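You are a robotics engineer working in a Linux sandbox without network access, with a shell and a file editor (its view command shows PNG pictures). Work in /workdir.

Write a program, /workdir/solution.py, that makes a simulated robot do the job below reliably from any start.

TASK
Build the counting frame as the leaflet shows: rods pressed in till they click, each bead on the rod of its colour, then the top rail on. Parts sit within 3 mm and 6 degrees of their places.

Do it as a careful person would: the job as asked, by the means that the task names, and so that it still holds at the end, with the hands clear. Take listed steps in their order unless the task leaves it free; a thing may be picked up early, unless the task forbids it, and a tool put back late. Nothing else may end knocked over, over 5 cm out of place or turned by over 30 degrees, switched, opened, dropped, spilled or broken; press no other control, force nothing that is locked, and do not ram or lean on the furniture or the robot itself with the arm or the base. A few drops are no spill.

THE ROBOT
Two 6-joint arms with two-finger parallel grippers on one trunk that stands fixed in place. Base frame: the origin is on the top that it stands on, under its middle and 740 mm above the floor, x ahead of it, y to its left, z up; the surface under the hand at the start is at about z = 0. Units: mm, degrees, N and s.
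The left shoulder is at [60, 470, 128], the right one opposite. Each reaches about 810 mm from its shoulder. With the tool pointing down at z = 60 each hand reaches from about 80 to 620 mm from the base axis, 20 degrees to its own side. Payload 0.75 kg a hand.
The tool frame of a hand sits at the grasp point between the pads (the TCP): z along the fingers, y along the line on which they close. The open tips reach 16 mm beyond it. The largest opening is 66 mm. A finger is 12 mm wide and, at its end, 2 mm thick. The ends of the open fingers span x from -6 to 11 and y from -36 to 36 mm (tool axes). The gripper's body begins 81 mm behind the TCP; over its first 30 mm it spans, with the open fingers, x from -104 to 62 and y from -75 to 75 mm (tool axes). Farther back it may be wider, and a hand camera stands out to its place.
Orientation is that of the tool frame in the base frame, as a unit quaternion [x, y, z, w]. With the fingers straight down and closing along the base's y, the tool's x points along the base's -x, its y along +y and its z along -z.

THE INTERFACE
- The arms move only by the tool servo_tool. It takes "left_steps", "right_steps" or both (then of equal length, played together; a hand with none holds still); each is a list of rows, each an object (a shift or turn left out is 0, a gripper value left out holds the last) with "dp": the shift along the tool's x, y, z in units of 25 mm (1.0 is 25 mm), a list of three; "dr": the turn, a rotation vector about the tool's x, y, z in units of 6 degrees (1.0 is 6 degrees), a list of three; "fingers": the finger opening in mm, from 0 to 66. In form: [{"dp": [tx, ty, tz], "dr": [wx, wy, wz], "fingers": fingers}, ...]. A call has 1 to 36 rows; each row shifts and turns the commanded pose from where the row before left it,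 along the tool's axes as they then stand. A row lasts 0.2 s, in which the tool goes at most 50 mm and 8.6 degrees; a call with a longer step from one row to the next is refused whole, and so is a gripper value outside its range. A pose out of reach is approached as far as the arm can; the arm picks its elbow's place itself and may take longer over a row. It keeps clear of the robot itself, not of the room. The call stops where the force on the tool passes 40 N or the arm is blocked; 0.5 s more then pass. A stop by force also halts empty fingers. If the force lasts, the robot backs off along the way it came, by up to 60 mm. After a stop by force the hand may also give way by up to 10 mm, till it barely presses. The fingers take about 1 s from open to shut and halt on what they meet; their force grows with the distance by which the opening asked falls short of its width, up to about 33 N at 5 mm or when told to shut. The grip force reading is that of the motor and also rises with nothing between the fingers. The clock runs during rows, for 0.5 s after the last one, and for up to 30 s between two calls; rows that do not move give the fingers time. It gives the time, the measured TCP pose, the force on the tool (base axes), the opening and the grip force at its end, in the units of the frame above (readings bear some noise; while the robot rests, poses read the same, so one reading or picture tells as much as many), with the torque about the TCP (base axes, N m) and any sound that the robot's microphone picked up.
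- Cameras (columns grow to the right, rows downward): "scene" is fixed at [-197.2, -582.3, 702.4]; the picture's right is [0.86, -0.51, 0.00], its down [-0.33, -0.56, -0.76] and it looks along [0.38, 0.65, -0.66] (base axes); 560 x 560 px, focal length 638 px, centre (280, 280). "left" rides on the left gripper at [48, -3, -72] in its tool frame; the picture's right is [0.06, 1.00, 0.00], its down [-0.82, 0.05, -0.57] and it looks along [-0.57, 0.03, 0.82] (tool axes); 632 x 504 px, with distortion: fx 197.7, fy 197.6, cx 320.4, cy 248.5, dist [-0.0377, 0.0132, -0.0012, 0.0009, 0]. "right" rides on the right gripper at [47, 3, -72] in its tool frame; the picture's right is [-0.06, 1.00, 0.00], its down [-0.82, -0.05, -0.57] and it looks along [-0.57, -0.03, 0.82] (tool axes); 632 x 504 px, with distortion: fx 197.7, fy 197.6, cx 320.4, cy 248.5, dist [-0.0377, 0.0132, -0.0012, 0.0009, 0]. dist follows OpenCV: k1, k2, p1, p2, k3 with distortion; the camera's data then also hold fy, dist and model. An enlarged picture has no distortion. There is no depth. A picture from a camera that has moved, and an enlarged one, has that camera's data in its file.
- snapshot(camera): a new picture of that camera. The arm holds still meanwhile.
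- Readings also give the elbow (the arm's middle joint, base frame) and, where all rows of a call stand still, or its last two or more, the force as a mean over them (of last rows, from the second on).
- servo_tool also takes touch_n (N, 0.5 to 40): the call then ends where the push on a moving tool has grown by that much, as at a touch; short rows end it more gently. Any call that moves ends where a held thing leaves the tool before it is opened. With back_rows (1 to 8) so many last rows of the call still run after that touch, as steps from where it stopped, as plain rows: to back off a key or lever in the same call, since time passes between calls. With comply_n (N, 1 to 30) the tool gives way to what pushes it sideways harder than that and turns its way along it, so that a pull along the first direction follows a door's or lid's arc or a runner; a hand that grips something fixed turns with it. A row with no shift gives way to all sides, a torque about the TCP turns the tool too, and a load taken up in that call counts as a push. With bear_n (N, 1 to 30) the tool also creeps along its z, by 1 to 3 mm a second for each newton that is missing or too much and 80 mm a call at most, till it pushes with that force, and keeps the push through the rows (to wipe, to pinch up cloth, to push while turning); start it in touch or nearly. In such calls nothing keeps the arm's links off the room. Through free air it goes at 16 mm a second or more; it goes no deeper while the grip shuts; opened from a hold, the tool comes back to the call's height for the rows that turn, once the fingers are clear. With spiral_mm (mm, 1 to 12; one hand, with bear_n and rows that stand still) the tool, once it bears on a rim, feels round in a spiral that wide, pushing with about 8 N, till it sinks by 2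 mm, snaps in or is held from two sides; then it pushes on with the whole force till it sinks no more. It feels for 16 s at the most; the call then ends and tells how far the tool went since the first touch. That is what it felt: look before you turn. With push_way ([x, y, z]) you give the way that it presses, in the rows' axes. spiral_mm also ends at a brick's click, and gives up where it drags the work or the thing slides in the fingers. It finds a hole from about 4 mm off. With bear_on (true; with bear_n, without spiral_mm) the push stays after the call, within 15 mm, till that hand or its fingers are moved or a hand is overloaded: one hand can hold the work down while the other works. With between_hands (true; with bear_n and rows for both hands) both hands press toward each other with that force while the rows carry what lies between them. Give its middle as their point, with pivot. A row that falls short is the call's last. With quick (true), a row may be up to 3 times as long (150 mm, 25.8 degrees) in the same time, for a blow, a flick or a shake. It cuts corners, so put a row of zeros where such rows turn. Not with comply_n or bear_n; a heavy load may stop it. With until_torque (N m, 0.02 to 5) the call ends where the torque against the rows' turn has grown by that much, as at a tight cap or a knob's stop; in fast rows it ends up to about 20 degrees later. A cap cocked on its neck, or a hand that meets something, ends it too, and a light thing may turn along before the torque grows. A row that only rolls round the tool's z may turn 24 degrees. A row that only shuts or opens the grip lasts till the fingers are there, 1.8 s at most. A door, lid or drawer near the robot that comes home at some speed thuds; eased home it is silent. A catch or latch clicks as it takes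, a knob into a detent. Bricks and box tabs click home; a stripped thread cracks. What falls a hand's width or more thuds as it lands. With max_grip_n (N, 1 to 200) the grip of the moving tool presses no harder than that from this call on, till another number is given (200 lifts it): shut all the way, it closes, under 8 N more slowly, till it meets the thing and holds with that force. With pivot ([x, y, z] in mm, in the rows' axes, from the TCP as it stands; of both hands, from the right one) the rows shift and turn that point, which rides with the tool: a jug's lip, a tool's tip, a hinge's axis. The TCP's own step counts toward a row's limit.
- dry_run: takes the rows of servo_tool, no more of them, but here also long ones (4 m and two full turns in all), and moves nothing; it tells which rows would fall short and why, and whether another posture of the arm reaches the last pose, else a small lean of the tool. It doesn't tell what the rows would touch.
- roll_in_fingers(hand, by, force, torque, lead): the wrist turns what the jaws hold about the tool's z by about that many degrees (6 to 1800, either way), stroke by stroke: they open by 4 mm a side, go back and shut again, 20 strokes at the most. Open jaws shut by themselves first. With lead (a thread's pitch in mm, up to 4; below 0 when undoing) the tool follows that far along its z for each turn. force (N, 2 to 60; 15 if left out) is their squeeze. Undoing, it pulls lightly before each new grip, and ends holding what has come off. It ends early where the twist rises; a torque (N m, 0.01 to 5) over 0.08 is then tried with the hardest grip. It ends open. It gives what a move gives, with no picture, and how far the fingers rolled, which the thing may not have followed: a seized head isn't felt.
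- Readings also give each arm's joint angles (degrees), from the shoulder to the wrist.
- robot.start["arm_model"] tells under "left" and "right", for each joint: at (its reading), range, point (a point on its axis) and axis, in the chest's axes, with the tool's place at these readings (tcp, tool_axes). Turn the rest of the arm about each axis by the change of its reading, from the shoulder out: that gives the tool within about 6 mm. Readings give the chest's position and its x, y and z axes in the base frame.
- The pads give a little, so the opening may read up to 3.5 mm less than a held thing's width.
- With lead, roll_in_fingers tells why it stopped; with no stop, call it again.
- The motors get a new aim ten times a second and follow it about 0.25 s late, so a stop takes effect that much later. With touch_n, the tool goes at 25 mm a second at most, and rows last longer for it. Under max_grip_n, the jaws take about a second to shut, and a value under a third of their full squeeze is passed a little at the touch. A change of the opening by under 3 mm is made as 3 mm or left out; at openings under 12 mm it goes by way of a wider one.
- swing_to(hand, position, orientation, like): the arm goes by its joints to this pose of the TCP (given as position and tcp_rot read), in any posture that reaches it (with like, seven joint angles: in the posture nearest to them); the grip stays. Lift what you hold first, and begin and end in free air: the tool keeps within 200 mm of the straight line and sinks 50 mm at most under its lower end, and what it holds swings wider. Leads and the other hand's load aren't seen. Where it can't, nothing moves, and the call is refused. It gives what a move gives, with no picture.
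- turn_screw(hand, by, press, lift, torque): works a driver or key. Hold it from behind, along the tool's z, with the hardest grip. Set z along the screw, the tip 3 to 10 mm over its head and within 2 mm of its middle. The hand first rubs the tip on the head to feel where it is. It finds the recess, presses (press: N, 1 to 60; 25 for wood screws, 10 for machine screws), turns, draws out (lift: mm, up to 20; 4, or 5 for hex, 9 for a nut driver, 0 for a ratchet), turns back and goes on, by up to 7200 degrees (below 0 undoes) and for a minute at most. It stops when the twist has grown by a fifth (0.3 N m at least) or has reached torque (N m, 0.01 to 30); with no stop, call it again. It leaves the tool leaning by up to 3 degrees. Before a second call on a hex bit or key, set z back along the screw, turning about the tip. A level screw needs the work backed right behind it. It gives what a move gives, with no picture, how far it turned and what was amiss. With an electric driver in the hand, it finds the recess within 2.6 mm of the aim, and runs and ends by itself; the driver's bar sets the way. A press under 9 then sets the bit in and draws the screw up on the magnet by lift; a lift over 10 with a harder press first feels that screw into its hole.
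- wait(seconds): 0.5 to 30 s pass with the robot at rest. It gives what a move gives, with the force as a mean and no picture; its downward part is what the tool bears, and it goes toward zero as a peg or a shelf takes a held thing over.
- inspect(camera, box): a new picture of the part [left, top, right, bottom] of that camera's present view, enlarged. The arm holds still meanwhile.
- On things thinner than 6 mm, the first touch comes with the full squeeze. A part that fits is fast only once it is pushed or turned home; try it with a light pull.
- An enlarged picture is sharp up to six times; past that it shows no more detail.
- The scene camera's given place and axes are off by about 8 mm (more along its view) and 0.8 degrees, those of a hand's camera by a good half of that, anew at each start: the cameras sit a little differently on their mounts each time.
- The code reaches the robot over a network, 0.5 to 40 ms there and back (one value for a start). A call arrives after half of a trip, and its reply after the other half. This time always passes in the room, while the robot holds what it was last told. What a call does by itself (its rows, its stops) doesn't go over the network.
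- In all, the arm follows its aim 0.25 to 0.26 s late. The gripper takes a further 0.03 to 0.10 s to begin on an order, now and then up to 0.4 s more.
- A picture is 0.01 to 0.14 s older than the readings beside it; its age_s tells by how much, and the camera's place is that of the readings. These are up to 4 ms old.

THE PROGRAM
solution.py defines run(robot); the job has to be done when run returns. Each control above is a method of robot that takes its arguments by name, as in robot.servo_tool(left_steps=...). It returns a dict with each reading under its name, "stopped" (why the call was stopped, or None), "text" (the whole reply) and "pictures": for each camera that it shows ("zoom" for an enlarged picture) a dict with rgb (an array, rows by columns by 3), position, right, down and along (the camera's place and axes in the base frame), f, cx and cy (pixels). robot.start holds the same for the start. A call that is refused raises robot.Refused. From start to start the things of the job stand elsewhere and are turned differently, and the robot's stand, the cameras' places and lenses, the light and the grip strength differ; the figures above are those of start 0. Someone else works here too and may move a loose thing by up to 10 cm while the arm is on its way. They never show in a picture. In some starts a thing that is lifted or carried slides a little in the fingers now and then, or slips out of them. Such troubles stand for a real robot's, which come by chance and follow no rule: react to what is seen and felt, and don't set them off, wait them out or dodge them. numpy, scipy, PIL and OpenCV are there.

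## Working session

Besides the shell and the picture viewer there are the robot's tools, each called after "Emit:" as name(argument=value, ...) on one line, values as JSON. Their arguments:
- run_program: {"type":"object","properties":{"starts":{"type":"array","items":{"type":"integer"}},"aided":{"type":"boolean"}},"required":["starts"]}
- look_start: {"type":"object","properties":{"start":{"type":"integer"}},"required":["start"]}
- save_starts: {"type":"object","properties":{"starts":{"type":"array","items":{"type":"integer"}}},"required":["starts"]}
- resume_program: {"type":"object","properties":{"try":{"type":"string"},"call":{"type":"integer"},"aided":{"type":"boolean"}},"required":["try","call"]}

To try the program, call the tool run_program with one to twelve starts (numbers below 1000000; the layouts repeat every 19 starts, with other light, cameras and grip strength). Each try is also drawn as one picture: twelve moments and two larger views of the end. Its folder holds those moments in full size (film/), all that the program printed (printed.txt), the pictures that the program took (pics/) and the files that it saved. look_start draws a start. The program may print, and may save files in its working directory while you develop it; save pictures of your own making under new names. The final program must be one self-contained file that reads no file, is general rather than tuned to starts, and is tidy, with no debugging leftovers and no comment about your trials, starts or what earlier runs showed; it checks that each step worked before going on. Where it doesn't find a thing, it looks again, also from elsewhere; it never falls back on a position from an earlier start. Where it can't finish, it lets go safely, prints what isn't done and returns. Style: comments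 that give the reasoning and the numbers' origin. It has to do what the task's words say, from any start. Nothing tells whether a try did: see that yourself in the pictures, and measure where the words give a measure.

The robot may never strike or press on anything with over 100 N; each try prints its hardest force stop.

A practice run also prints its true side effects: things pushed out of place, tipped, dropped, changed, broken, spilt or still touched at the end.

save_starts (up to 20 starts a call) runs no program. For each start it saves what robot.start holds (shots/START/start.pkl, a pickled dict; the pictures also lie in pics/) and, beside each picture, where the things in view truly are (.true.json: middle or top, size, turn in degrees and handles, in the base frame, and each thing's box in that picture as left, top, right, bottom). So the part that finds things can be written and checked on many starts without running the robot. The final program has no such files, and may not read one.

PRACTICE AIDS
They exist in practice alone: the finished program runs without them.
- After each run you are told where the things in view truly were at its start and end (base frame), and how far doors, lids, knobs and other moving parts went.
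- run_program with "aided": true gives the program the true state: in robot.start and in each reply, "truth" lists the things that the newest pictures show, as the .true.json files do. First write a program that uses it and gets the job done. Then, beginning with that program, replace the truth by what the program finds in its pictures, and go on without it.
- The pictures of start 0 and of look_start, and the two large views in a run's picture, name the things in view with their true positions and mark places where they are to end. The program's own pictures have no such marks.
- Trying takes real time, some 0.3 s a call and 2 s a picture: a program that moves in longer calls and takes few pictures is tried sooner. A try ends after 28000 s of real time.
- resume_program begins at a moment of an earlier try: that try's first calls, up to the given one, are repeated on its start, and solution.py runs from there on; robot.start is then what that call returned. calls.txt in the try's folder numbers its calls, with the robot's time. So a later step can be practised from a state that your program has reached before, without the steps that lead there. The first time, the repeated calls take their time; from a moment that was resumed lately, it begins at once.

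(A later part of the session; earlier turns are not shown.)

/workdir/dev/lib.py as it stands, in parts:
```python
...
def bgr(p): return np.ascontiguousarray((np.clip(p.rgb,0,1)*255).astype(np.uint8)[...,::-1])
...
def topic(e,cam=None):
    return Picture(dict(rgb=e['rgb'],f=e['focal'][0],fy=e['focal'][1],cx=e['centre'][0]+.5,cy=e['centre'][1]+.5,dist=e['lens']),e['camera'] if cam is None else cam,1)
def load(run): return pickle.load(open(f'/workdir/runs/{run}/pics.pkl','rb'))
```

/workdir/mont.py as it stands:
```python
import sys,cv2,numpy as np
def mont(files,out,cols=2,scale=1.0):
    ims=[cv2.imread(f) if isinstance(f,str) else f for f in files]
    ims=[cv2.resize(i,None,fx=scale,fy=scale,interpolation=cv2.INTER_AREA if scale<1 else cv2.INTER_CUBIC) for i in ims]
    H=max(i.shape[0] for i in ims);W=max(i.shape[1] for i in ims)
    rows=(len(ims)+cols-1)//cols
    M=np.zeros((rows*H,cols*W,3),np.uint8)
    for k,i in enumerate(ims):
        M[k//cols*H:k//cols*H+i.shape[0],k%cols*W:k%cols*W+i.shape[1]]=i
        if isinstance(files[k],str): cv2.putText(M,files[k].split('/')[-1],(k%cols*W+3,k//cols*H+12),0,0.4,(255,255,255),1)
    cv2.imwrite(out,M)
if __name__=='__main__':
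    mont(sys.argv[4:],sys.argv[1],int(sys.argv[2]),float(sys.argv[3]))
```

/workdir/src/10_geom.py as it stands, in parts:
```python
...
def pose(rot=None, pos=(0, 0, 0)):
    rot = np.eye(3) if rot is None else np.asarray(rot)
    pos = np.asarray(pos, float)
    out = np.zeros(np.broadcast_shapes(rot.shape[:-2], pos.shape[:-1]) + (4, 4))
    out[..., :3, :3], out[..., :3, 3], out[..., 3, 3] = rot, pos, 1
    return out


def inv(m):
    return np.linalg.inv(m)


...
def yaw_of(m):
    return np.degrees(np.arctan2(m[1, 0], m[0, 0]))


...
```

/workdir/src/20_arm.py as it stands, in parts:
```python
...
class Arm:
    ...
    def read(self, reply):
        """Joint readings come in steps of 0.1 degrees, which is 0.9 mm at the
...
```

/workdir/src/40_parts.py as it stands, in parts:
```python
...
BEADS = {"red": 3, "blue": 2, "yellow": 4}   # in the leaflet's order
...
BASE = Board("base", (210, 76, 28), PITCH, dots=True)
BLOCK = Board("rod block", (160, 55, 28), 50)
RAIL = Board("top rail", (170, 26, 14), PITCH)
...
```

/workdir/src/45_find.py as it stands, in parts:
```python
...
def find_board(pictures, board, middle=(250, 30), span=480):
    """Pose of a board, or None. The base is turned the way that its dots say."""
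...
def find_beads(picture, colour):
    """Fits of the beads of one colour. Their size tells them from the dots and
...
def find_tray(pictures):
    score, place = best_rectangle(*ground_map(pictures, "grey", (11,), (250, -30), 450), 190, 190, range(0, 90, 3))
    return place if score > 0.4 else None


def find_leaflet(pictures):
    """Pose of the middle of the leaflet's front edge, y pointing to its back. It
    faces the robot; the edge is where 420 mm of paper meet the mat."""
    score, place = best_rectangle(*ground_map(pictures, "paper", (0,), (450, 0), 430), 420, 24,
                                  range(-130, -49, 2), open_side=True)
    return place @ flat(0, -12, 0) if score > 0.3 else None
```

```bash
cd /workdir && cat dev/aid.py dev/lib.py dev/e12.py dev/mp.py
```

```text
import pickle
def truth_of(r,name): return [t for t in r['truth'] if t['name'].startswith(name)]
def tpose(t): return flat(t['centre'][0],t['centre'][1],t['yaw'],t['foot_top_z'][0])
def all_truth(robot):
    T={}
    for t in robot.start['truth']: T.setdefault(t['name'],[]).append(t)
    return T
def true_room(room,T):
    for n,l in T.items():
        for i,t in enumerate(l): room.put(f'{n} {i}',tpose(t),np.array(t['size']))
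np.set_printoptions(precision=2,suppress=True,linewidth=200)
PICS=[]
def keep(tag,p,**k):
    PICS.append(dict(tag=tag,rgb=(p.rgb*255).clip(0,255).astype(np.uint8),focal=p.focal,centre=p.centre,lens=p.lens,camera=p.camera,**k))
    pickle.dump(PICS,open('pics.pkl','wb'))
    return p
def show(A,tag,goal=None):
    r=A.reply; s=A.side
    txt=' '.join(l for l in r['text'].split('\n') if 'sound' in l.lower() or 'click' in l.lower() or 'heard' in l.lower())
    print(tag,'tcp',A.tool[:3,3],('miss',(A.tool[:3,3]-goal[:3,3]).round(2).tolist(),turn_of(A.tool[:3,:3]@goal[:3,:3].T).round(2).tolist()) if goal is not None else '','F',A.force,'w',A.width,'g',r[s+'_finger_force'],r['stopped'] or '',txt)
def prepare(robot,sides=('left',)):
    room=Room(); H={s:Hand(robot,s,room) for s in('left','right')}
    T=all_truth(robot); base=tb=tpose(T['counting frame base'][0])
    room.put('unseen',flat(500,0,0),(800,1000,270))
    for A in H.values():
        A.get_in_step(); A.move(shifted(A.tool,[0,0,115]))
    for A in H.values(): A.park()
    for i,s in enumerate(sides):
        base=calibrate(H[s],base,i>0); H[s].park()
    room.drop('unseen'); M=base@inv(tb)
    P={n:[M@tpose(t) for t in l] for n,l in T.items()}
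    for n,l in T.items():
        for i,t in enumerate(l):
            if n=='leaflet': room.put('leaflet',P[n][i]@flat(0,40,0),(420,113,265))
            else: room.put(f'{n} {i}',P[n][i],np.array(t['size']))
    return room,H,P,M
def settle(A,goal,point=(0,0,0),tol=0.6,tries=6):
    target=goal
    for k in range(tries):
        path=A.joints_for(np.concatenate([between(A.tool,shifted(target,UP*8),10),between(shifted(target,UP*8),target,3)]))
        A.follow(path,rest=1)
        miss=apply(goal,point)-apply(A.tool,point)
        print('   settle',miss)
        if np.hypot(*miss[:2])<tol: break
        target=shifted(target,0.7*miss)
    return target
LEVEL=(20,20,1.5,0.4,0.4,8)
import glob,pickle,sys
exec(''.join(open(f).read() for f in sorted(glob.glob('/workdir/src/*.py'))))
np.set_printoptions(precision=2,suppress=True,linewidth=200)
class Fake:
    def __init__(s,start): s.start=start
def camof(d): return pose(Rotation.from_matrix(np.array([d[k] for k in('right','down','along')]).T).as_matrix(),d['position'])
def bgr(p): return np.ascontiguousarray((np.clip(p.rgb,0,1)*255).astype(np.uint8)[...,::-1])
def draw(im,p,f,outline,k=1):
    P,T=outline(apply(inv(f.pose),p.camera[:3,3]))
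    h=getattr(f,'hits',np.zeros(len(P),bool))
    if len(h)!=len(P): h=np.zeros(len(P),bool)
    for u,ok in zip((p.pixel(apply(f.pose,P))+.5)*k-.5,h):
        if np.abs(u).max()<5000: cv2.circle(im,tuple((u*16).round().astype(int).tolist()),16,(0,255,0) if ok else (255,0,255),-1,cv2.LINE_AA,4)
    return im
def classes(p):
    im=np.zeros(p.rgb.shape,np.uint8)
    for c,col in dict(mat=(0,90,0),wood=(40,120,200),red=(0,0,255),blue=(255,0,0),yellow=(0,255,255),paper=(255,255,255)).items(): im[p.mask(c)]=col
    return im
sys.path.insert(0,'/workdir')
from mont import mont
def topic(e,cam=None):
    return Picture(dict(rgb=e['rgb'],f=e['focal'][0],fy=e['focal'][1],cx=e['centre'][0]+.5,cy=e['centre'][1]+.5,dist=e['lens']),e['camera'] if cam is None else cam,1)
def load(run): return pickle.load(open(f'/workdir/runs/{run}/pics.pkl','rb'))
STATIONS=[(80,230,0,-8),(260,230,0,0),(370,230,0,18)]
def run(robot):
    room,H,P,M=prepare(robot,('left','right'))
    for A in H.values():
        for x,y,hd,lean in STATIONS:
            A.travel(pose(downward(hd*A.sign,lean),[x,y*A.sign,330]))
            keep('survey',A.look(),P=P)
        A.park()
import pickle,sys,cv2,numpy as np
sys.path.insert(0,'/workdir')
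from mont import mont
P=pickle.load(open(sys.argv[1]+'/pics.pkl','rb'))
sel=sys.argv[4:]
ims=[]
for i,e in enumerate(P):
    if sel and not any(s==str(i) or (not s.isdigit() and e['tag'].startswith(s)) for s in sel): continue
    im=np.ascontiguousarray(e['rgb'][...,::-1]); cv2.putText(im,f"{i} {e['tag']}",(5,20),0,0.7,(255,255,255),2); ims.append(im)
mont(ims,'/workdir/v/a.png',int(sys.argv[2]),float(sys.argv[3]))
```

View /workdir/start0/pics/000_scene.png

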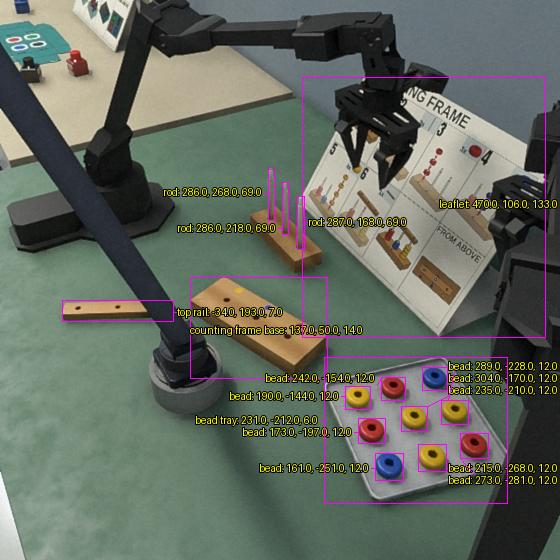

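Emit:
run_program(starts=[0,2,12,16,18,9], aided=true)

```text
start 0: the program ran to its end; ended at 97 s after 54 calls; force stops 0; side effects: none; picture: runs/014_start0/film.png
truly, at the start (base frame, mm): counting frame base middle [137.0, 50.0, 14.0], turned 110.0 degrees; top rail middle [-34.0, 193.0, 7.0], turned 153.0 degrees; bead middle [190.0, -144.0, 12.0], turned -104.0 degrees; bead middle [173.0, -197.0, 12.0], turned -104.0 degrees; bead middle [161.0, -251.0, 12.0], turned -104.0 degrees; bead middle [242.0, -154.0, 12.0], turned -104.0 degrees; bead middle [235.0, -210.0, 12.0], turned -104.0 degrees; bead middle [215.0, -268.0, 12.0], turned -104.0 degrees; bead middle [304.0, -170.0, 12.0], turned -104.0 degrees; bead middle [289.0, -228.0, 12.0], turned -104.0 degrees; bead middle [273.0, -281.0, 12.0], turned -104.0 degrees; rod middle [286.0, 268.0, 69.0], turned -90.0 degrees; rod middle [286.0, 218.0, 69.0], turned -90.0 degrees; rod middle [287.0, 168.0, 69.0], turned -90.0 degrees; leaflet middle [470.0, 106.0, 133.0], turned -91.0 degrees; bead tray middle [231.0, -212.0, 6.0], turned -104.0 degrees
truly, at the end (base frame, mm): counting frame base middle [137.0, 50.0, 14.0], turned 110.0 degrees; top rail middle [-34.0, 193.0, 7.0], turned 153.0 degrees; bead middle [190.0, -144.0, 12.0], turned -104.0 degrees; bead middle [173.0, -197.0, 12.0], turned -104.0 degrees; bead middle [161.0, -251.0, 12.0], turned -104.0 degrees; bead middle [242.0, -154.0, 12.0], turned -104.0 degrees; bead middle [235.0, -210.0, 12.0], turned -104.0 degrees; bead middle [215.0, -268.0, 12.0], turned -104.0 degrees; bead middle [304.0, -170.0, 12.0], turned -104.0 degrees; bead middle [289.0, -228.0, 12.0], turned -104.0 degrees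; bead middle [273.0, -281.0, 12.0], turned -104.0 degrees; rod middle [286.0, 268.0, 69.0], turned -90.0 degrees; rod middle [286.0, 218.0, 69.0], turned -90.0 degrees; rod middle [287.0, 168.0, 69.0], turned -90.0 degrees; rod block middle [286.0, 218.0, 14.0], turned -90.0 degrees; bead tray middle [231.0, -212.0, 6.0], turned -104.0 degrees
left cal 8 [ 0.02  0.21 -0.88 -3.54 -2.72 -0.59] [ 43.26  -6.28 -70.98] [156.06  52.52] 111.09488046036327 [1.44 1.34 0.81 1.97 0.5  1.27 0.93 0.72]
right cal 8 [ 1.71 -0.36  0.03 -2.12  2.72 -0.41] [ 43.2    0.12 -73.42] [155.97  52.52] 110.98832632937174 [0.53 0.53 0.74 0.2  0.49 0.43 0.59 0.38]

start 2: the program ran to its end; ended at 98 s after 55 calls; force stops 0; side effects: none; picture: runs/014_start2/film.png
truly, at the start (base frame, mm): counting frame base middle [410.0, 34.0, 14.0], turned 24.0 degrees; top rail middle [337.0, 326.0, 7.0], turned 137.0 degrees; bead middle [257.0, -207.0, 12.0], turned -61.0 degrees; bead middle [282.0, -258.0, 12.0], turned -61.0 degrees; bead middle [309.0, -306.0, 12.0], turned -61.0 degrees; bead middle [303.0, -179.0, 12.0], turned -61.0 degrees; bead middle [335.0, -226.0, 12.0], turned -61.0 degrees; bead middle [361.0, -282.0, 12.0], turned -61.0 degrees; bead middle [359.0, -149.0, 12.0], turned -61.0 degrees; bead middle [387.0, -202.0, 12.0], turned -61.0 degrees; bead middle [412.0, -252.0, 12.0], turned -61.0 degrees; rod middle [536.0, 359.0, 69.0], turned -94.0 degrees; rod middle [533.0, 309.0, 69.0], turned -94.0 degrees; rod middle [529.0, 259.0, 69.0], turned -94.0 degrees; bead tray middle [333.0, -229.0, 6.0], turned -61.0 degrees; rod block middle [533.0, 309.0, 14.0], turned -94.0 degrees
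truly, at the end (base frame, mm): counting frame base middle [410.0, 34.0, 14.0], turned 24.0 degrees; top rail middle [337.0, 326.0, 7.0], turned 137.0 degrees; bead middle [257.0, -207.0, 12.0], turned -61.0 degrees; bead middle [282.0, -258.0, 12.0], turned -61.0 degrees; bead middle [309.0, -306.0, 12.0], turned -61.0 degrees; bead middle [303.0, -179.0, 12.0], turned -61.0 degrees; bead middle [335.0, -226.0, 12.0], turned -61.0 degrees; bead middle [361.0, -282.0, 12.0], turned -61.0 degrees; bead middle [359.0, -149.0, 12.0], turned -61.0 degrees; bead middle [387.0, -202.0, 12.0], turned -61.0 degrees; bead middle [412.0, -252.0, 12.0], turned -61.0 degrees; rod middle [536.0, 359.0, 69.0], turned -94.0 degrees; rod middle [533.0, 309.0, 69.0], turned -94.0 degrees; rod middle [529.0, 259.0, 69.0], turned -94.0 degrees; bead tray middle [333.0, -229.0, 6.0], turned -61.0 degrees; rod block middle [533.0, 309.0, 14.0], turned -94.0 degrees
left cal 8 [ 0.01  0.29  0.23 -4.22  0.9  -2.68] [ 45.69  -1.24 -67.23] [415.32  43.9 ] 25.355464389074125 [0.45 0.55 0.33 1.34 0.35 0.95 0.34 0.25]
right cal 8 [ 2.03 -0.56 -0.09 -2.78  1.53 -0.16] [ 46.65   1.21 -66.09] [415.27  43.89] 25.29232806262057 [0.28 0.33 0.29 0.36 0.45 0.28 0.72 0.33]

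start 12: the program ran to its end; ended at 98 s after 55 calls; force stops 0; side effects: none; picture: runs/014_start12/film.png
truly, at the start (base frame, mm): counting frame base middle [224.0, 177.0, 14.0], turned 55.0 degrees; top rail middle [452.0, 58.0, 7.0], turned -87.0 degrees; bead middle [194.0, -58.0, 12.0], turned -101.0 degrees; bead middle [180.0, -113.0, 12.0], turned -101.0 degrees; bead middle [170.0, -167.0, 12.0], turned -101.0 degrees; bead middle [247.0, -66.0, 12.0], turned -101.0 degrees; bead middle [242.0, -122.0, 12.0], turned -101.0 degrees; bead middle [226.0, -182.0, 12.0], turned -101.0 degrees; bead middle [310.0, -79.0, 12.0], turned -101.0 degrees; bead middle [297.0, -138.0, 12.0], turned -101.0 degrees; bead middle [284.0, -192.0, 12.0], turned -101.0 degrees; rod middle [403.0, 308.0, 69.0], turned -85.0 degrees; rod middle [407.0, 258.0, 69.0], turned -85.0 degrees; rod middle [411.0, 209.0, 69.0], turned -85.0 degrees; bead tray middle [239.0, -124.0, 6.0], turned -101.0 degrees; leaflet middle [603.0, -20.0, 133.0], turned -96.0 degrees
truly, at the end (base frame, mm): counting frame base middle [224.0, 177.0, 14.0], turned 55.0 degrees; top rail middle [452.0, 58.0, 7.0], turned -87.0 degrees; bead middle [194.0, -58.0, 12.0], turned -101.0 degrees; bead middle [180.0, -113.0, 12.0], turned -101.0 degrees; bead middle [170.0, -167.0, 12.0], turned -101.0 degrees; bead middle [247.0, -66.0, 12.0], turned -101.0 degrees; bead middle [242.0, -122.0, 12.0], turned -101.0 degrees; bead middle [226.0, -182.0, 12.0], turned -101.0 degrees; bead middle [310.0, -79.0, 12.0], turned -101.0 degrees; bead middle [297.0, -138.0, 12.0], turned -101.0 degrees; bead middle [284.0, -192.0, 12.0], turned -101.0 degrees; rod middle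 [403.0, 308.0, 69.0], turned -85.0 degrees; rod middle [407.0, 258.0, 69.0], turned -85.0 degrees; rod middle [411.0, 209.0, 69.0], turned -85.0 degrees; rod block middle [407.0, 258.0, 14.0], turned -85.0 degrees
left cal 8 [ 0.    0.33 -0.25  0.31 -1.02  0.43] [ 50.06  -4.63 -73.25] [227.62 176.46] 54.52511279719824 [0.39 0.65 0.26 0.15 0.31 0.18 0.16 0.26]
right cal 7 [ 0.17 -0.16  0.35 -0.97  1.1   0.88] [ 49.08   5.19 -75.46] [227.61 176.46] 54.50064684289503 [0.27 0.38 0.3  0.23 0.51 0.16 0.14]

start 16: the program ran to its end; ended at 95 s after 54 calls; force stops 0; side effects: none; picture: runs/014_start16/film.png
truly, at the start (base frame, mm): counting frame base middle [199.0, 250.0, 14.0], turned -82.0 degrees; top rail middle [325.0, -46.0, 7.0], turned 90.0 degrees; bead middle [46.0, -177.0, 12.0], turned -77.0 degrees; bead middle [56.0, -232.0, 12.0], turned -77.0 degrees; bead middle [69.0, -286.0, 12.0], turned -77.0 degrees; bead middle [97.0, -162.0, 12.0], turned -77.0 degrees; bead middle [116.0, -215.0, 12.0], turned -77.0 degrees; bead middle [125.0, -276.0, 12.0], turned -77.0 degrees; bead middle [159.0, -148.0, 12.0], turned -77.0 degrees; bead middle [172.0, -207.0, 12.0], turned -77.0 degrees; bead middle [183.0, -261.0, 12.0], turned -77.0 degrees; rod middle [330.0, 291.0, 69.0], turned -96.0 degrees; rod middle [324.0, 241.0, 69.0], turned -96.0 degrees; rod middle [319.0, 192.0, 69.0], turned -96.0 degrees; rod block middle [324.0, 241.0, 14.0], turned -96.0 degrees; leaflet middle [489.0, -31.0, 133.0], turned -93.0 degrees
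truly, at the end (base frame, mm): counting frame base middle [199.0, 250.0, 14.0], turned -82.0 degrees; top rail middle [325.0, -46.0, 7.0], turned 90.0 degrees; bead middle [46.0, -177.0, 12.0], turned -77.0 degrees; bead middle [56.0, -232.0, 12.0], turned -77.0 degrees; bead middle [69.0, -286.0, 12.0], turned -77.0 degrees; bead middle [97.0, -162.0, 12.0], turned -77.0 degrees; bead middle [116.0, -215.0, 12.0], turned -77.0 degrees; bead middle [125.0, -276.0, 12.0], turned -77.0 degrees; bead middle [159.0, -148.0, 12.0], turned -77.0 degrees; bead middle [172.0, -207.0, 12.0], turned -77.0 degrees; bead middle [183.0, -261.0, 12.0], turned -77.0 degrees; rod middle [330.0, 291.0, 69.0], turned -96.0 degrees; rod middle [324.0, 241.0, 69.0], turned -96.0 degrees; rod middle [319.0, 192.0, 69.0], turned -96.0 degrees; rod block middle [324.0, 241.0, 14.0], turned -96.0 degrees; bead tray middle [113.0, -218.0, 6.0], turned -77.0 degrees
left cal 8 [ 0.    0.2   0.02 -0.22 -2.02  0.08] [ 44.68   1.17 -75.02] [206.08 249.42] -81.37228022626867 [0.37 0.37 0.39 0.6  0.21 0.32 0.52 0.43]
right cal 8 [-0.46 -0.12  0.39  2.06  0.3  -0.84] [ 39.89   3.42 -63.49] [206.05 249.43] -81.41027579637924 [0.49 0.27 0.18 0.38 0.28 0.15 0.37 0.53]

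start 18: the program ran to its end; ended at 95 s after 54 calls; force stops 0; side effects: none; picture: runs/014_start18/film.png
truly, at the start (base frame, mm): counting frame base middle [269.0, 71.0, 14.0], turned -63.0 degrees; top rail middle [106.0, 89.0, 7.0], turned -115.0 degrees; bead middle [152.0, -134.0, 12.0], turned -84.0 degrees; bead middle [154.0, -190.0, 12.0], turned -84.0 degrees; bead middle [160.0, -245.0, 12.0], turned -84.0 degrees; bead middle [205.0, -126.0, 12.0], turned -84.0 degrees; bead middle [216.0, -181.0, 12.0], turned -84.0 degrees; bead middle [217.0, -243.0, 12.0], turned -84.0 degrees; bead middle [268.0, -120.0, 12.0], turned -84.0 degrees; bead middle [273.0, -181.0, 12.0], turned -84.0 degrees; bead middle [277.0, -235.0, 12.0], turned -84.0 degrees; rod middle [334.0, 353.0, 69.0], turned -58.0 degrees; rod middle [361.0, 311.0, 69.0], turned -58.0 degrees; rod middle [388.0, 269.0, 69.0], turned -58.0 degrees; bead tray middle [213.0, -184.0, 6.0], turned -84.0 degrees; leaflet middle [554.0, -6.0, 133.0], turned -94.0 degrees
truly, at the end (base frame, mm): counting frame base middle [269.0, 71.0, 14.0], turned -63.0 degrees; top rail middle [106.0, 89.0, 7.0], turned -115.0 degrees; bead middle [152.0, -134.0, 12.0], turned -84.0 degrees; bead middle [154.0, -190.0, 12.0], turned -84.0 degrees; bead middle [160.0, -245.0, 12.0], turned -84.0 degrees; bead middle [205.0, -126.0, 12.0], turned -84.0 degrees; bead middle [216.0, -181.0, 12.0], turned -84.0 degrees; bead middle [217.0, -243.0, 12.0], turned -84.0 degrees; bead middle [268.0, -120.0, 12.0], turned -84.0 degrees; bead middle [273.0, -181.0, 12.0], turned -84.0 degrees; bead middle [277.0, -235.0, 12.0], turned -84.0 degrees; rod middle [334.0, 353.0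, 69.0], turned -58.0 degrees; rod middle [361.0, 311.0, 69.0], turned -58.0 degrees; rod middle [388.0, 269.0, 69.0], turned -58.0 degrees; rod block middle [361.0, 311.0, 14.0], turned -58.0 degrees; bead tray middle [213.0, -184.0, 6.0], turned -84.0 degrees
left cal 8 [ 0.01 -0.07 -0.2  -0.07 -1.98 -2.59] [ 46.16  -4.17 -68.87] [278.42  70.14] -63.176833039563526 [0.23 0.71 0.33 0.37 0.15 0.24 0.29 0.38]
right cal 8 [-0.1   0.18 -0.47  0.55  0.78 -0.79] [ 46.68   0.91 -75.81] [278.4   70.15] -63.20581996373699 [0.12 0.29 0.43 0.31 0.23 0.13 0.29 0.39]

start 9: the program ran to its end; ended at 100 s after 55 calls; force stops 0; side effects: none; picture: runs/014_start9/film.png
truly, at the start (base frame, mm): counting frame base middle [271.0, 66.0, 14.0], turned 169.0 degrees; top rail middle [170.0, -74.0, 7.0], turned -17.0 degrees; bead middle [190.0, -203.0, 12.0], turned -116.0 degrees; bead middle [162.0, -252.0, 12.0], turned -116.0 degrees; bead middle [138.0, -302.0, 12.0], turned -116.0 degrees; bead middle [239.0, -225.0, 12.0], turned -116.0 degrees; bead middle [219.0, -277.0, 12.0], turned -116.0 degrees; bead middle [188.0, -330.0, 12.0], turned -116.0 degrees; bead middle [296.0, -253.0, 12.0], turned -116.0 degrees; bead middle [268.0, -307.0, 12.0], turned -116.0 degrees; bead middle [242.0, -355.0, 12.0], turned -116.0 degrees; rod middle [211.0, 346.0, 69.0], turned -70.0 degrees; rod middle [229.0, 299.0, 69.0], turned -70.0 degrees; rod middle [246.0, 252.0, 69.0], turned -70.0 degrees; leaflet middle [556.0, 34.0, 133.0], turned -91.0 degrees; bead tray middle [215.0, -278.0, 6.0], turned -116.0 degrees
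truly, at the end (base frame, mm): counting frame base middle [271.0, 66.0, 14.0], turned 169.0 degrees; top rail middle [170.0, -74.0, 7.0], turned -17.0 degrees; bead middle [190.0, -203.0, 12.0], turned -116.0 degrees; bead middle [162.0, -252.0, 12.0], turned -116.0 degrees; bead middle [138.0, -302.0, 12.0], turned -116.0 degrees; bead middle [239.0, -225.0, 12.0], turned -116.0 degrees; bead middle [219.0, -277.0, 12.0], turned -116.0 degrees; bead middle [188.0, -330.0, 12.0], turned -116.0 degrees; bead middle [296.0, -253.0, 12.0], turned -116.0 degrees; bead middle [268.0, -307.0, 12.0], turned -116.0 degrees; bead middle [242.0, -355.0, 12.0], turned -116.0 degrees; rod middle [211.0, 346.0, 69.0], turned -70.0 degrees; rod middle [229.0, 299.0, 69.0], turned -70.0 degrees; rod middle [246.0, 252.0, 69.0], turned -70.0 degrees; rod block middle [229.0, 299.0, 14.0], turned -70.0 degrees; bead tray middle [215.0, -278.0, 6.0], turned -116.0 degrees
left cal 7 [ 0.   -0.86  0.31  1.78 -2.58  5.06] [ 44.46  -6.86 -66.7 ] [276.79  62.23] 168.9222298896667 [0.25 0.16 0.22 0.32 0.32 0.17 0.11]
right cal 7 [-1.07  0.43 -0.12  2.14 -2.18  2.81] [ 48.69   1.07 -75.23] [276.8   62.24] 168.94120635907393 [0.21 0.24 0.18 0.46 0.13 0.3  0.27]
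```

```bash
cd /workdir && cat > dev/t9.py <<'E'
exec(open('/workdir/dev/lib.py').read())
import time
ims=[]
for run in sys.argv[1:]:
    E=load(run); pics=[topic(e) for e in E if e['tag']=='survey']; P=E[0]['P']
    print('==',run)
    def cmp(name,pl,sym=180):
        if pl is None: print(name,'NOT FOUND'); return
        if name not in P: print(name,pl[:3,3],yaw_of(pl),'(no truth)'); return
        t=min(P[name],key=lambda t:np.linalg.norm(t[:3,3]-pl[:3,3]))
        d=(inv(t)@pl); print(name,pl[:2,3],'err',d[:3,3],round((yaw_of(d)+sym/2)%sym-sym/2,2))
    t0=time.time()
    for b,n,s in((BASE,'counting frame base',360),(BLOCK,'rod block',180),(RAIL,'top rail',180)):
        cmp(n,find_board(pics,b),s)
    print('t',time.time()-t0); t0=time.time()
    cmp('bead tray',find_tray(pics),90); cmp('leaflet',find_leaflet(pics),360)
    print('t',time.time()-t0); t0=time.time()
    for c in BEADS:
        for i,p in enumerate(pics):
            fs=find_beads(p,c)
            if fs: print(c,i,[((f.pose[:3,3]-min(P.get('bead',[np.eye(4)]),key=lambda t:np.linalg.norm(t[:3,3]-f.pose[:3,3]))[:3,3]).round(1).tolist(),round(float(f.support),2)) for f in fs])
    print('t',time.time()-t0)
    ims+= [bgr(p) for p in pics]
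mont(ims[:12],'/workdir/v/a.png',3,0.8)
E
python3 dev/t9.py 014_start0 014_start2 014_start12 014_start16 014_start18 014_start9
```

```text
== 014_start0
counting frame base [158.18  51.92] err [-1.35 -1.85  0.  ] 0.22
rod block [303.21 223.98   0.  ] 91.56086146334448 (no truth)
top rail [-18.11 191.66] err [0.18 1.08 0.  ] 0.26
t 5.531139373779297
bead tray [ 256. -208.] err [-0.17  1.52  0.  ] 1.01
leaflet [394. 118.] err [ -3.73 -93.96   0.  ] 0.01
t 1.3113582134246826
red 0 [([3.4, -2.9, -0.8], 0.83)]
red 1 [([4.1, -1.4, 0.4], 0.97), ([3.9, 0.6, 1.2], 0.94), ([4.9, -0.3, 0.5], 1.0)]
red 3 [([1.2, 0.1, 1.1], 1.0), ([1.8, 0.9, -0.3], 1.0), ([2.4, 0.7, -0.5], 1.0)]
red 4 [([0.9, -0.9, 1.3], 0.86), ([0.9, -0.5, 0.4], 1.0), ([1.4, -0.7, -0.3], 1.0)]
blue 0 [([2.8, -1.6, 0.6], 1.0)]
blue 1 [([3.9, 1.1, 0.6], 1.0)]
blue 3 [([0.9, 0.3, 0.1], 1.0), ([1.9, 1.8, -1.2], 1.0)]
blue 4 [([0.5, -0.8, 1.6], 0.9), ([0.7, 0.3, -0.1], 1.0)]
blue 5 [([-0.1, -0.3, 0.0], 0.66)]
yellow 1 [([3.6, -0.1, 0.3], 0.69), ([1.5, 25.0, 22.3], 0.83), ([-1.5, 27.5, 23.4], 0.83)]
yellow 3 [([1.1, 1.6, -0.6], 0.79), ([1.9, 0.6, -1.3], 0.82), ([1.0, 1.1, -0.0], 0.82), ([1.1, 0.8, -0.4], 0.88)]
yellow 4 [([-0.3, 0.8, -0.8], 0.74), ([0.7, -0.3, -2.6], 0.75), ([-0.2, 0.7, -2.6], 0.78), ([0.3, 0.1, -1.6], 0.88)]
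t 2.3585004806518555
== 014_start2
counting frame base [415.95  43.44] err [ 0.43 -0.69  0.  ] 0.0
rod block [531.12 321.85] err [-0.21 -0.93  0.  ] 0.53
top rail [334.3  334.63] err [1.36 0.58 0.  ] 0.4
t 5.450312614440918
bead tray [ 344. -220.] err [-0.79  0.2   0.  ] -0.29
leaflet [592.  -6.   0.] -89.99999999999999 (no truth)
t 1.2425899505615234
red 1 [([0.3, 0.6, 0.3], 1.0), ([0.2, 0.2, 0.3], 1.0), ([0.7, 0.9, -0.7], 1.0)]
red 3 [([-1.0, 0.4, -0.4], 1.0), ([-0.2, 0.0, -0.6], 1.0), ([-0.4, 0.8, -1.3], 1.0)]
red 4 [([-0.2, 0.1, -0.0], 1.0), ([-0.1, -0.2, 0.7], 1.0), ([0.2, 0.8, -0.8], 1.0)]
red 5 [([0.1, 0.5, -0.7], 1.0)]
blue 1 [([0.6, -0.1, -0.4], 0.99), ([0.2, 0.2, -0.6], 1.0)]
blue 2 [([0.7, -2.0, -0.3], 0.97)]
blue 3 [([-0.5, 0.5, -1.1], 0.94), ([0.1, 0.6, -1.8], 1.0)]
blue 4 [([0.1, 0.3, -0.8], 1.0), ([0.0, 0.6, -0.8], 1.0)]
blue 5 [([-0.2, -0.2, -0.3], 0.71), ([-0.1, 0.4, -0.9], 0.99)]
yellow 1 [([0.6, 0.4, 0.7], 0.86), ([-7.0, 27.3, 22.0], 0.96), ([0.0, 1.5, 0.7], 0.91), ([-0.0, 1.6, 0.7], 0.99)]
yellow 2 [([1.3, -1.1, 0.6], 0.7)]
yellow 3 [([-0.2, -0.4, -0.4], 0.82), ([-0.6, 0.5, -0.2], 0.86), ([-1.2, 1.0, -0.7], 0.89), ([-0.5, -0.6, -0.1], 0.94)]
yellow 4 [([-0.2, 0.3, -0.2], 0.71), ([-0.8, 1.0, -1.1], 0.84), ([0.2, -0.6, -0.8], 0.84)]
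yellow 5 [([0.1, -0.3, -4.8], 0.62), ([-0.6, 0.5, -0.6], 0.6), ([0.3, -1.1, -1.4], 0.74)]
t 2.85262393951416
== 014_start12
counting frame base [227.32 176.57] err [-0.07  0.29  0.  ] 0.0
rod block [410.15 257.46   0.  ] 94.35487310169702 (no truth)
top rail [454.59  56.44] err [-0.97  0.07  0.  ] 0.38
t 5.201166868209839
bead tray [ 240. -126.] err [1.31 0.28 0.  ] -0.5
leaflet [514.07  -8.75] err [ -4.71 -91.93   0.  ] 0.5
t 1.1718995571136475
red 0 [([2.9, -1.4, 0.1], 0.92)]
red 1 [([2.1, -0.2, 0.9], 0.92), ([1.6, 0.3, 1.2], 0.94), ([2.6, 0.9, 0.5], 0.94)]
red 3 [([1.9, 0.1, -1.5], 1.0)]
red 4 [([2.4, -0.9, 0.5], 0.92), ([1.7, -0.9, 0.3], 1.0), ([2.5, -0.1, -0.1], 1.0)]
blue 0 [([2.9, -1.7, 0.2], 0.94)]
blue 1 [([2.2, -1.2, 0.2], 0.92), ([1.2, 0.3, -0.5], 0.96)]
blue 3 [([1.5, -1.2, -0.1], 1.0), ([0.5, 0.0, -1.7], 0.96)]
blue 4 [([2.5, -1.1, -0.3], 0.96), ([1.2, 0.4, -1.1], 1.0)]
yellow 0 [([2.4, -2.4, -0.9], 0.65), ([3.0, -1.5, 0.1], 0.91)]
yellow 1 [([1.8, -0.2, 1.1], 0.78), ([1.8, 0.3, 1.0], 0.81), ([0.3, 19.5, 21.7], 0.77), ([1.9, 0.9, 1.1], 0.89)]
yellow 3 [([0.8, -1.0, -0.0], 0.82), ([1.0, -1.9, 0.3], 0.94), ([0.4, -0.5, -0.8], 0.9)]
yellow 4 [([1.3, -1.6, -1.7], 0.88), ([1.3, -0.1, -1.6], 0.6), ([1.4, -1.3, 0.2], 0.74), ([1.3, -1.0, -0.6], 0.84)]
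t 2.188161611557007
== 014_start16
counting frame base [206.47 249.42] err [0.07 0.41 0.  ] 0.02
rod block [332.17 241.67] err [-0.05  1.03  0.  ] -0.93
top rail [333.68 -44.71] err [0.57 1.41 0.  ] -0.6
t 4.433300971984863
bead tray [ 122. -218.    0.] 15.000000000000002 (no truth)
leaflet [404.01  -9.58] err [-14.98 -95.64   0.  ] 0.41
t 1.1060569286346436
red 0 [([-3.9, 2.5, 0.1], 1.0), ([-2.9, 1.9, 0.0], 0.87), ([-3.7, 1.1, -0.7], 0.96)]
red 3 [([-3.4, 1.3, 0.9], 0.97), ([-2.6, 1.2, 0.8], 1.0), ([-3.0, 0.8, -0.5], 1.0)]
red 4 [([-3.4, 1.1, 1.2], 0.97)]
blue 0 [([-4.0, 2.6, -0.3], 1.0), ([-3.0, 1.7, -0.5], 1.0)]
blue 1 [([-2.8, 0.4, -0.4], 0.92)]
blue 3 [([-3.5, 1.9, 1.3], 0.93), ([-2.4, 1.4, -0.2], 1.0)]
blue 4 [([-2.6, 1.7, 0.3], 0.96)]
yellow 0 [([-3.5, 2.8, 0.0], 0.83), ([-3.8, 2.5, 0.6], 0.93), ([-3.4, 1.8, 0.2], 0.91), ([-3.2, 1.8, 0.2], 0.84)]
yellow 1 [([-2.7, 2.4, 1.6], 0.73)]
yellow 3 [([-3.5, 0.7, -1.6], 0.73), ([-3.4, 0.9, -1.8], 0.74), ([-2.8, 0.5, -1.9], 0.77)]
yellow 4 [([-3.5, 1.2, 1.6], 0.66), ([2.3, 3.8, 20.1], 0.6), ([0.9, -0.1, 22.6], 0.64)]
t 2.034895658493042
== 014_start18
counting frame base [278.08  70.27] err [-0.26 -0.23  0.  ] -0.05
rod block [370.66 310.52   0.  ] 122.45828262845875 (no truth)
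top rail [115.42  87.08] err [1.51 0.66 0.  ] 0.72
t 5.1329665184021
bead tray [ 222. -184.] err [-0.59  0.58  0.  ] 0.21
leaflet [470.03  -1.16] err [  0.13 -93.33   0.  ] 0.21
t 1.3142108917236328
red 0 [([1.7, -1.5, -0.6], 1.0), ([0.9, -2.1, -1.2], 0.81)]
red 1 [([1.2, -0.3, -0.3], 0.8), ([0.3, 0.7, 0.7], 0.92), ([0.8, -0.0, -0.4], 1.0)]
red 3 [([1.1, -1.5, 0.7], 0.9), ([0.5, -1.0, -0.0], 1.0), ([1.7, -0.8, -1.2], 1.0)]
red 4 [([1.7, -1.4, 0.5], 0.92), ([0.8, -1.2, 0.8], 0.97), ([1.3, -1.3, 0.5], 1.0)]
blue 0 [([2.0, -1.0, -0.3], 1.0)]
blue 1 [([0.5, 0.7, 0.3], 0.97)]
blue 3 [([1.8, -1.3, -0.1], 0.95), ([0.9, -0.3, -0.5], 1.0)]
blue 4 [([2.2, -1.3, 0.9], 0.97), ([1.1, -0.8, 0.2], 0.96)]
yellow 0 [([1.2, -0.5, -0.4], 0.8), ([2.1, -0.1, 0.3], 1.0), ([1.2, -0.9, -0.2], 0.84)]
yellow 1 [([0.6, 0.7, 0.4], 0.9), ([1.5, 0.7, -0.0], 0.84), ([0.9, 1.0, 1.0], 0.89), ([0.7, 1.9, 0.6], 0.84)]
yellow 3 [([0.2, -0.7, -1.6], 0.71), ([1.2, -1.4, -0.0], 0.81), ([1.6, -0.7, -0.3], 0.78), ([1.0, -0.3, -0.0], 0.86)]
yellow 4 [([0.3, -1.7, -2.6], 0.62), ([1.3, -2.1, -2.6], 0.64), ([1.6, -1.2, -3.5], 0.62), ([1.3, -0.7, -1.2], 0.75)]
t 2.7008635997772217
== 014_start9
counting frame base [277.88  62.03] err [-1.1  0.   0. ] -0.04
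rod block [237.32 295.41   0.  ] 110.13210595970754 (no truth)
top rail [175.38 -77.01] err [-0.46  0.54  0.  ] -0.03
t 5.108651638031006
bead tray [ 220. -282.] err [ 0.46 -0.27  0.  ] -0.94
leaflet [468.01  30.42] err [  1.26 -93.75   0.  ] -0.94
t 1.1424720287322998
red 0 [([-0.6, -0.5, 0.1], 1.0), ([-0.8, -2.0, -0.4], 1.0)]
red 1 [([-0.4, -1.3, 0.5], 1.0)]
red 3 [([-0.7, -0.1, -1.3], 1.0), ([-1.3, 0.2, -0.1], 1.0), ([-1.4, -0.7, -1.2], 1.0)]
red 4 [([-0.8, 0.1, 2.2], 0.93), ([-1.1, 0.2, 0.7], 0.97), ([-1.5, -0.8, 0.6], 1.0)]
blue 0 [([-0.8, -0.2, 0.2], 1.0)]
blue 1 [([-0.4, -2.1, 0.4], 1.0)]
blue 3 [([-1.4, 0.5, 0.2], 1.0), ([-1.0, -0.3, -1.2], 0.97)]
blue 4 [([-0.9, 0.6, 1.6], 0.96), ([-1.3, -0.4, 0.2], 1.0)]
yellow 0 [([-1.1, -0.9, 0.3], 0.97), ([-0.6, -0.0, 0.4], 0.84), ([-0.3, -0.6, 0.4], 0.97)]
yellow 1 [([0.1, 22.0, 20.9], 0.61)]
yellow 3 [([-1.3, 0.2, -1.4], 0.71), ([-1.6, -0.2, -1.9], 0.78), ([-1.2, -0.5, -1.0], 0.81), ([-0.9, -0.3, -1.4], 0.78)]
yellow 4 [([-3.0, -0.7, -3.9], 0.6)]
t 2.1196587085723877
```

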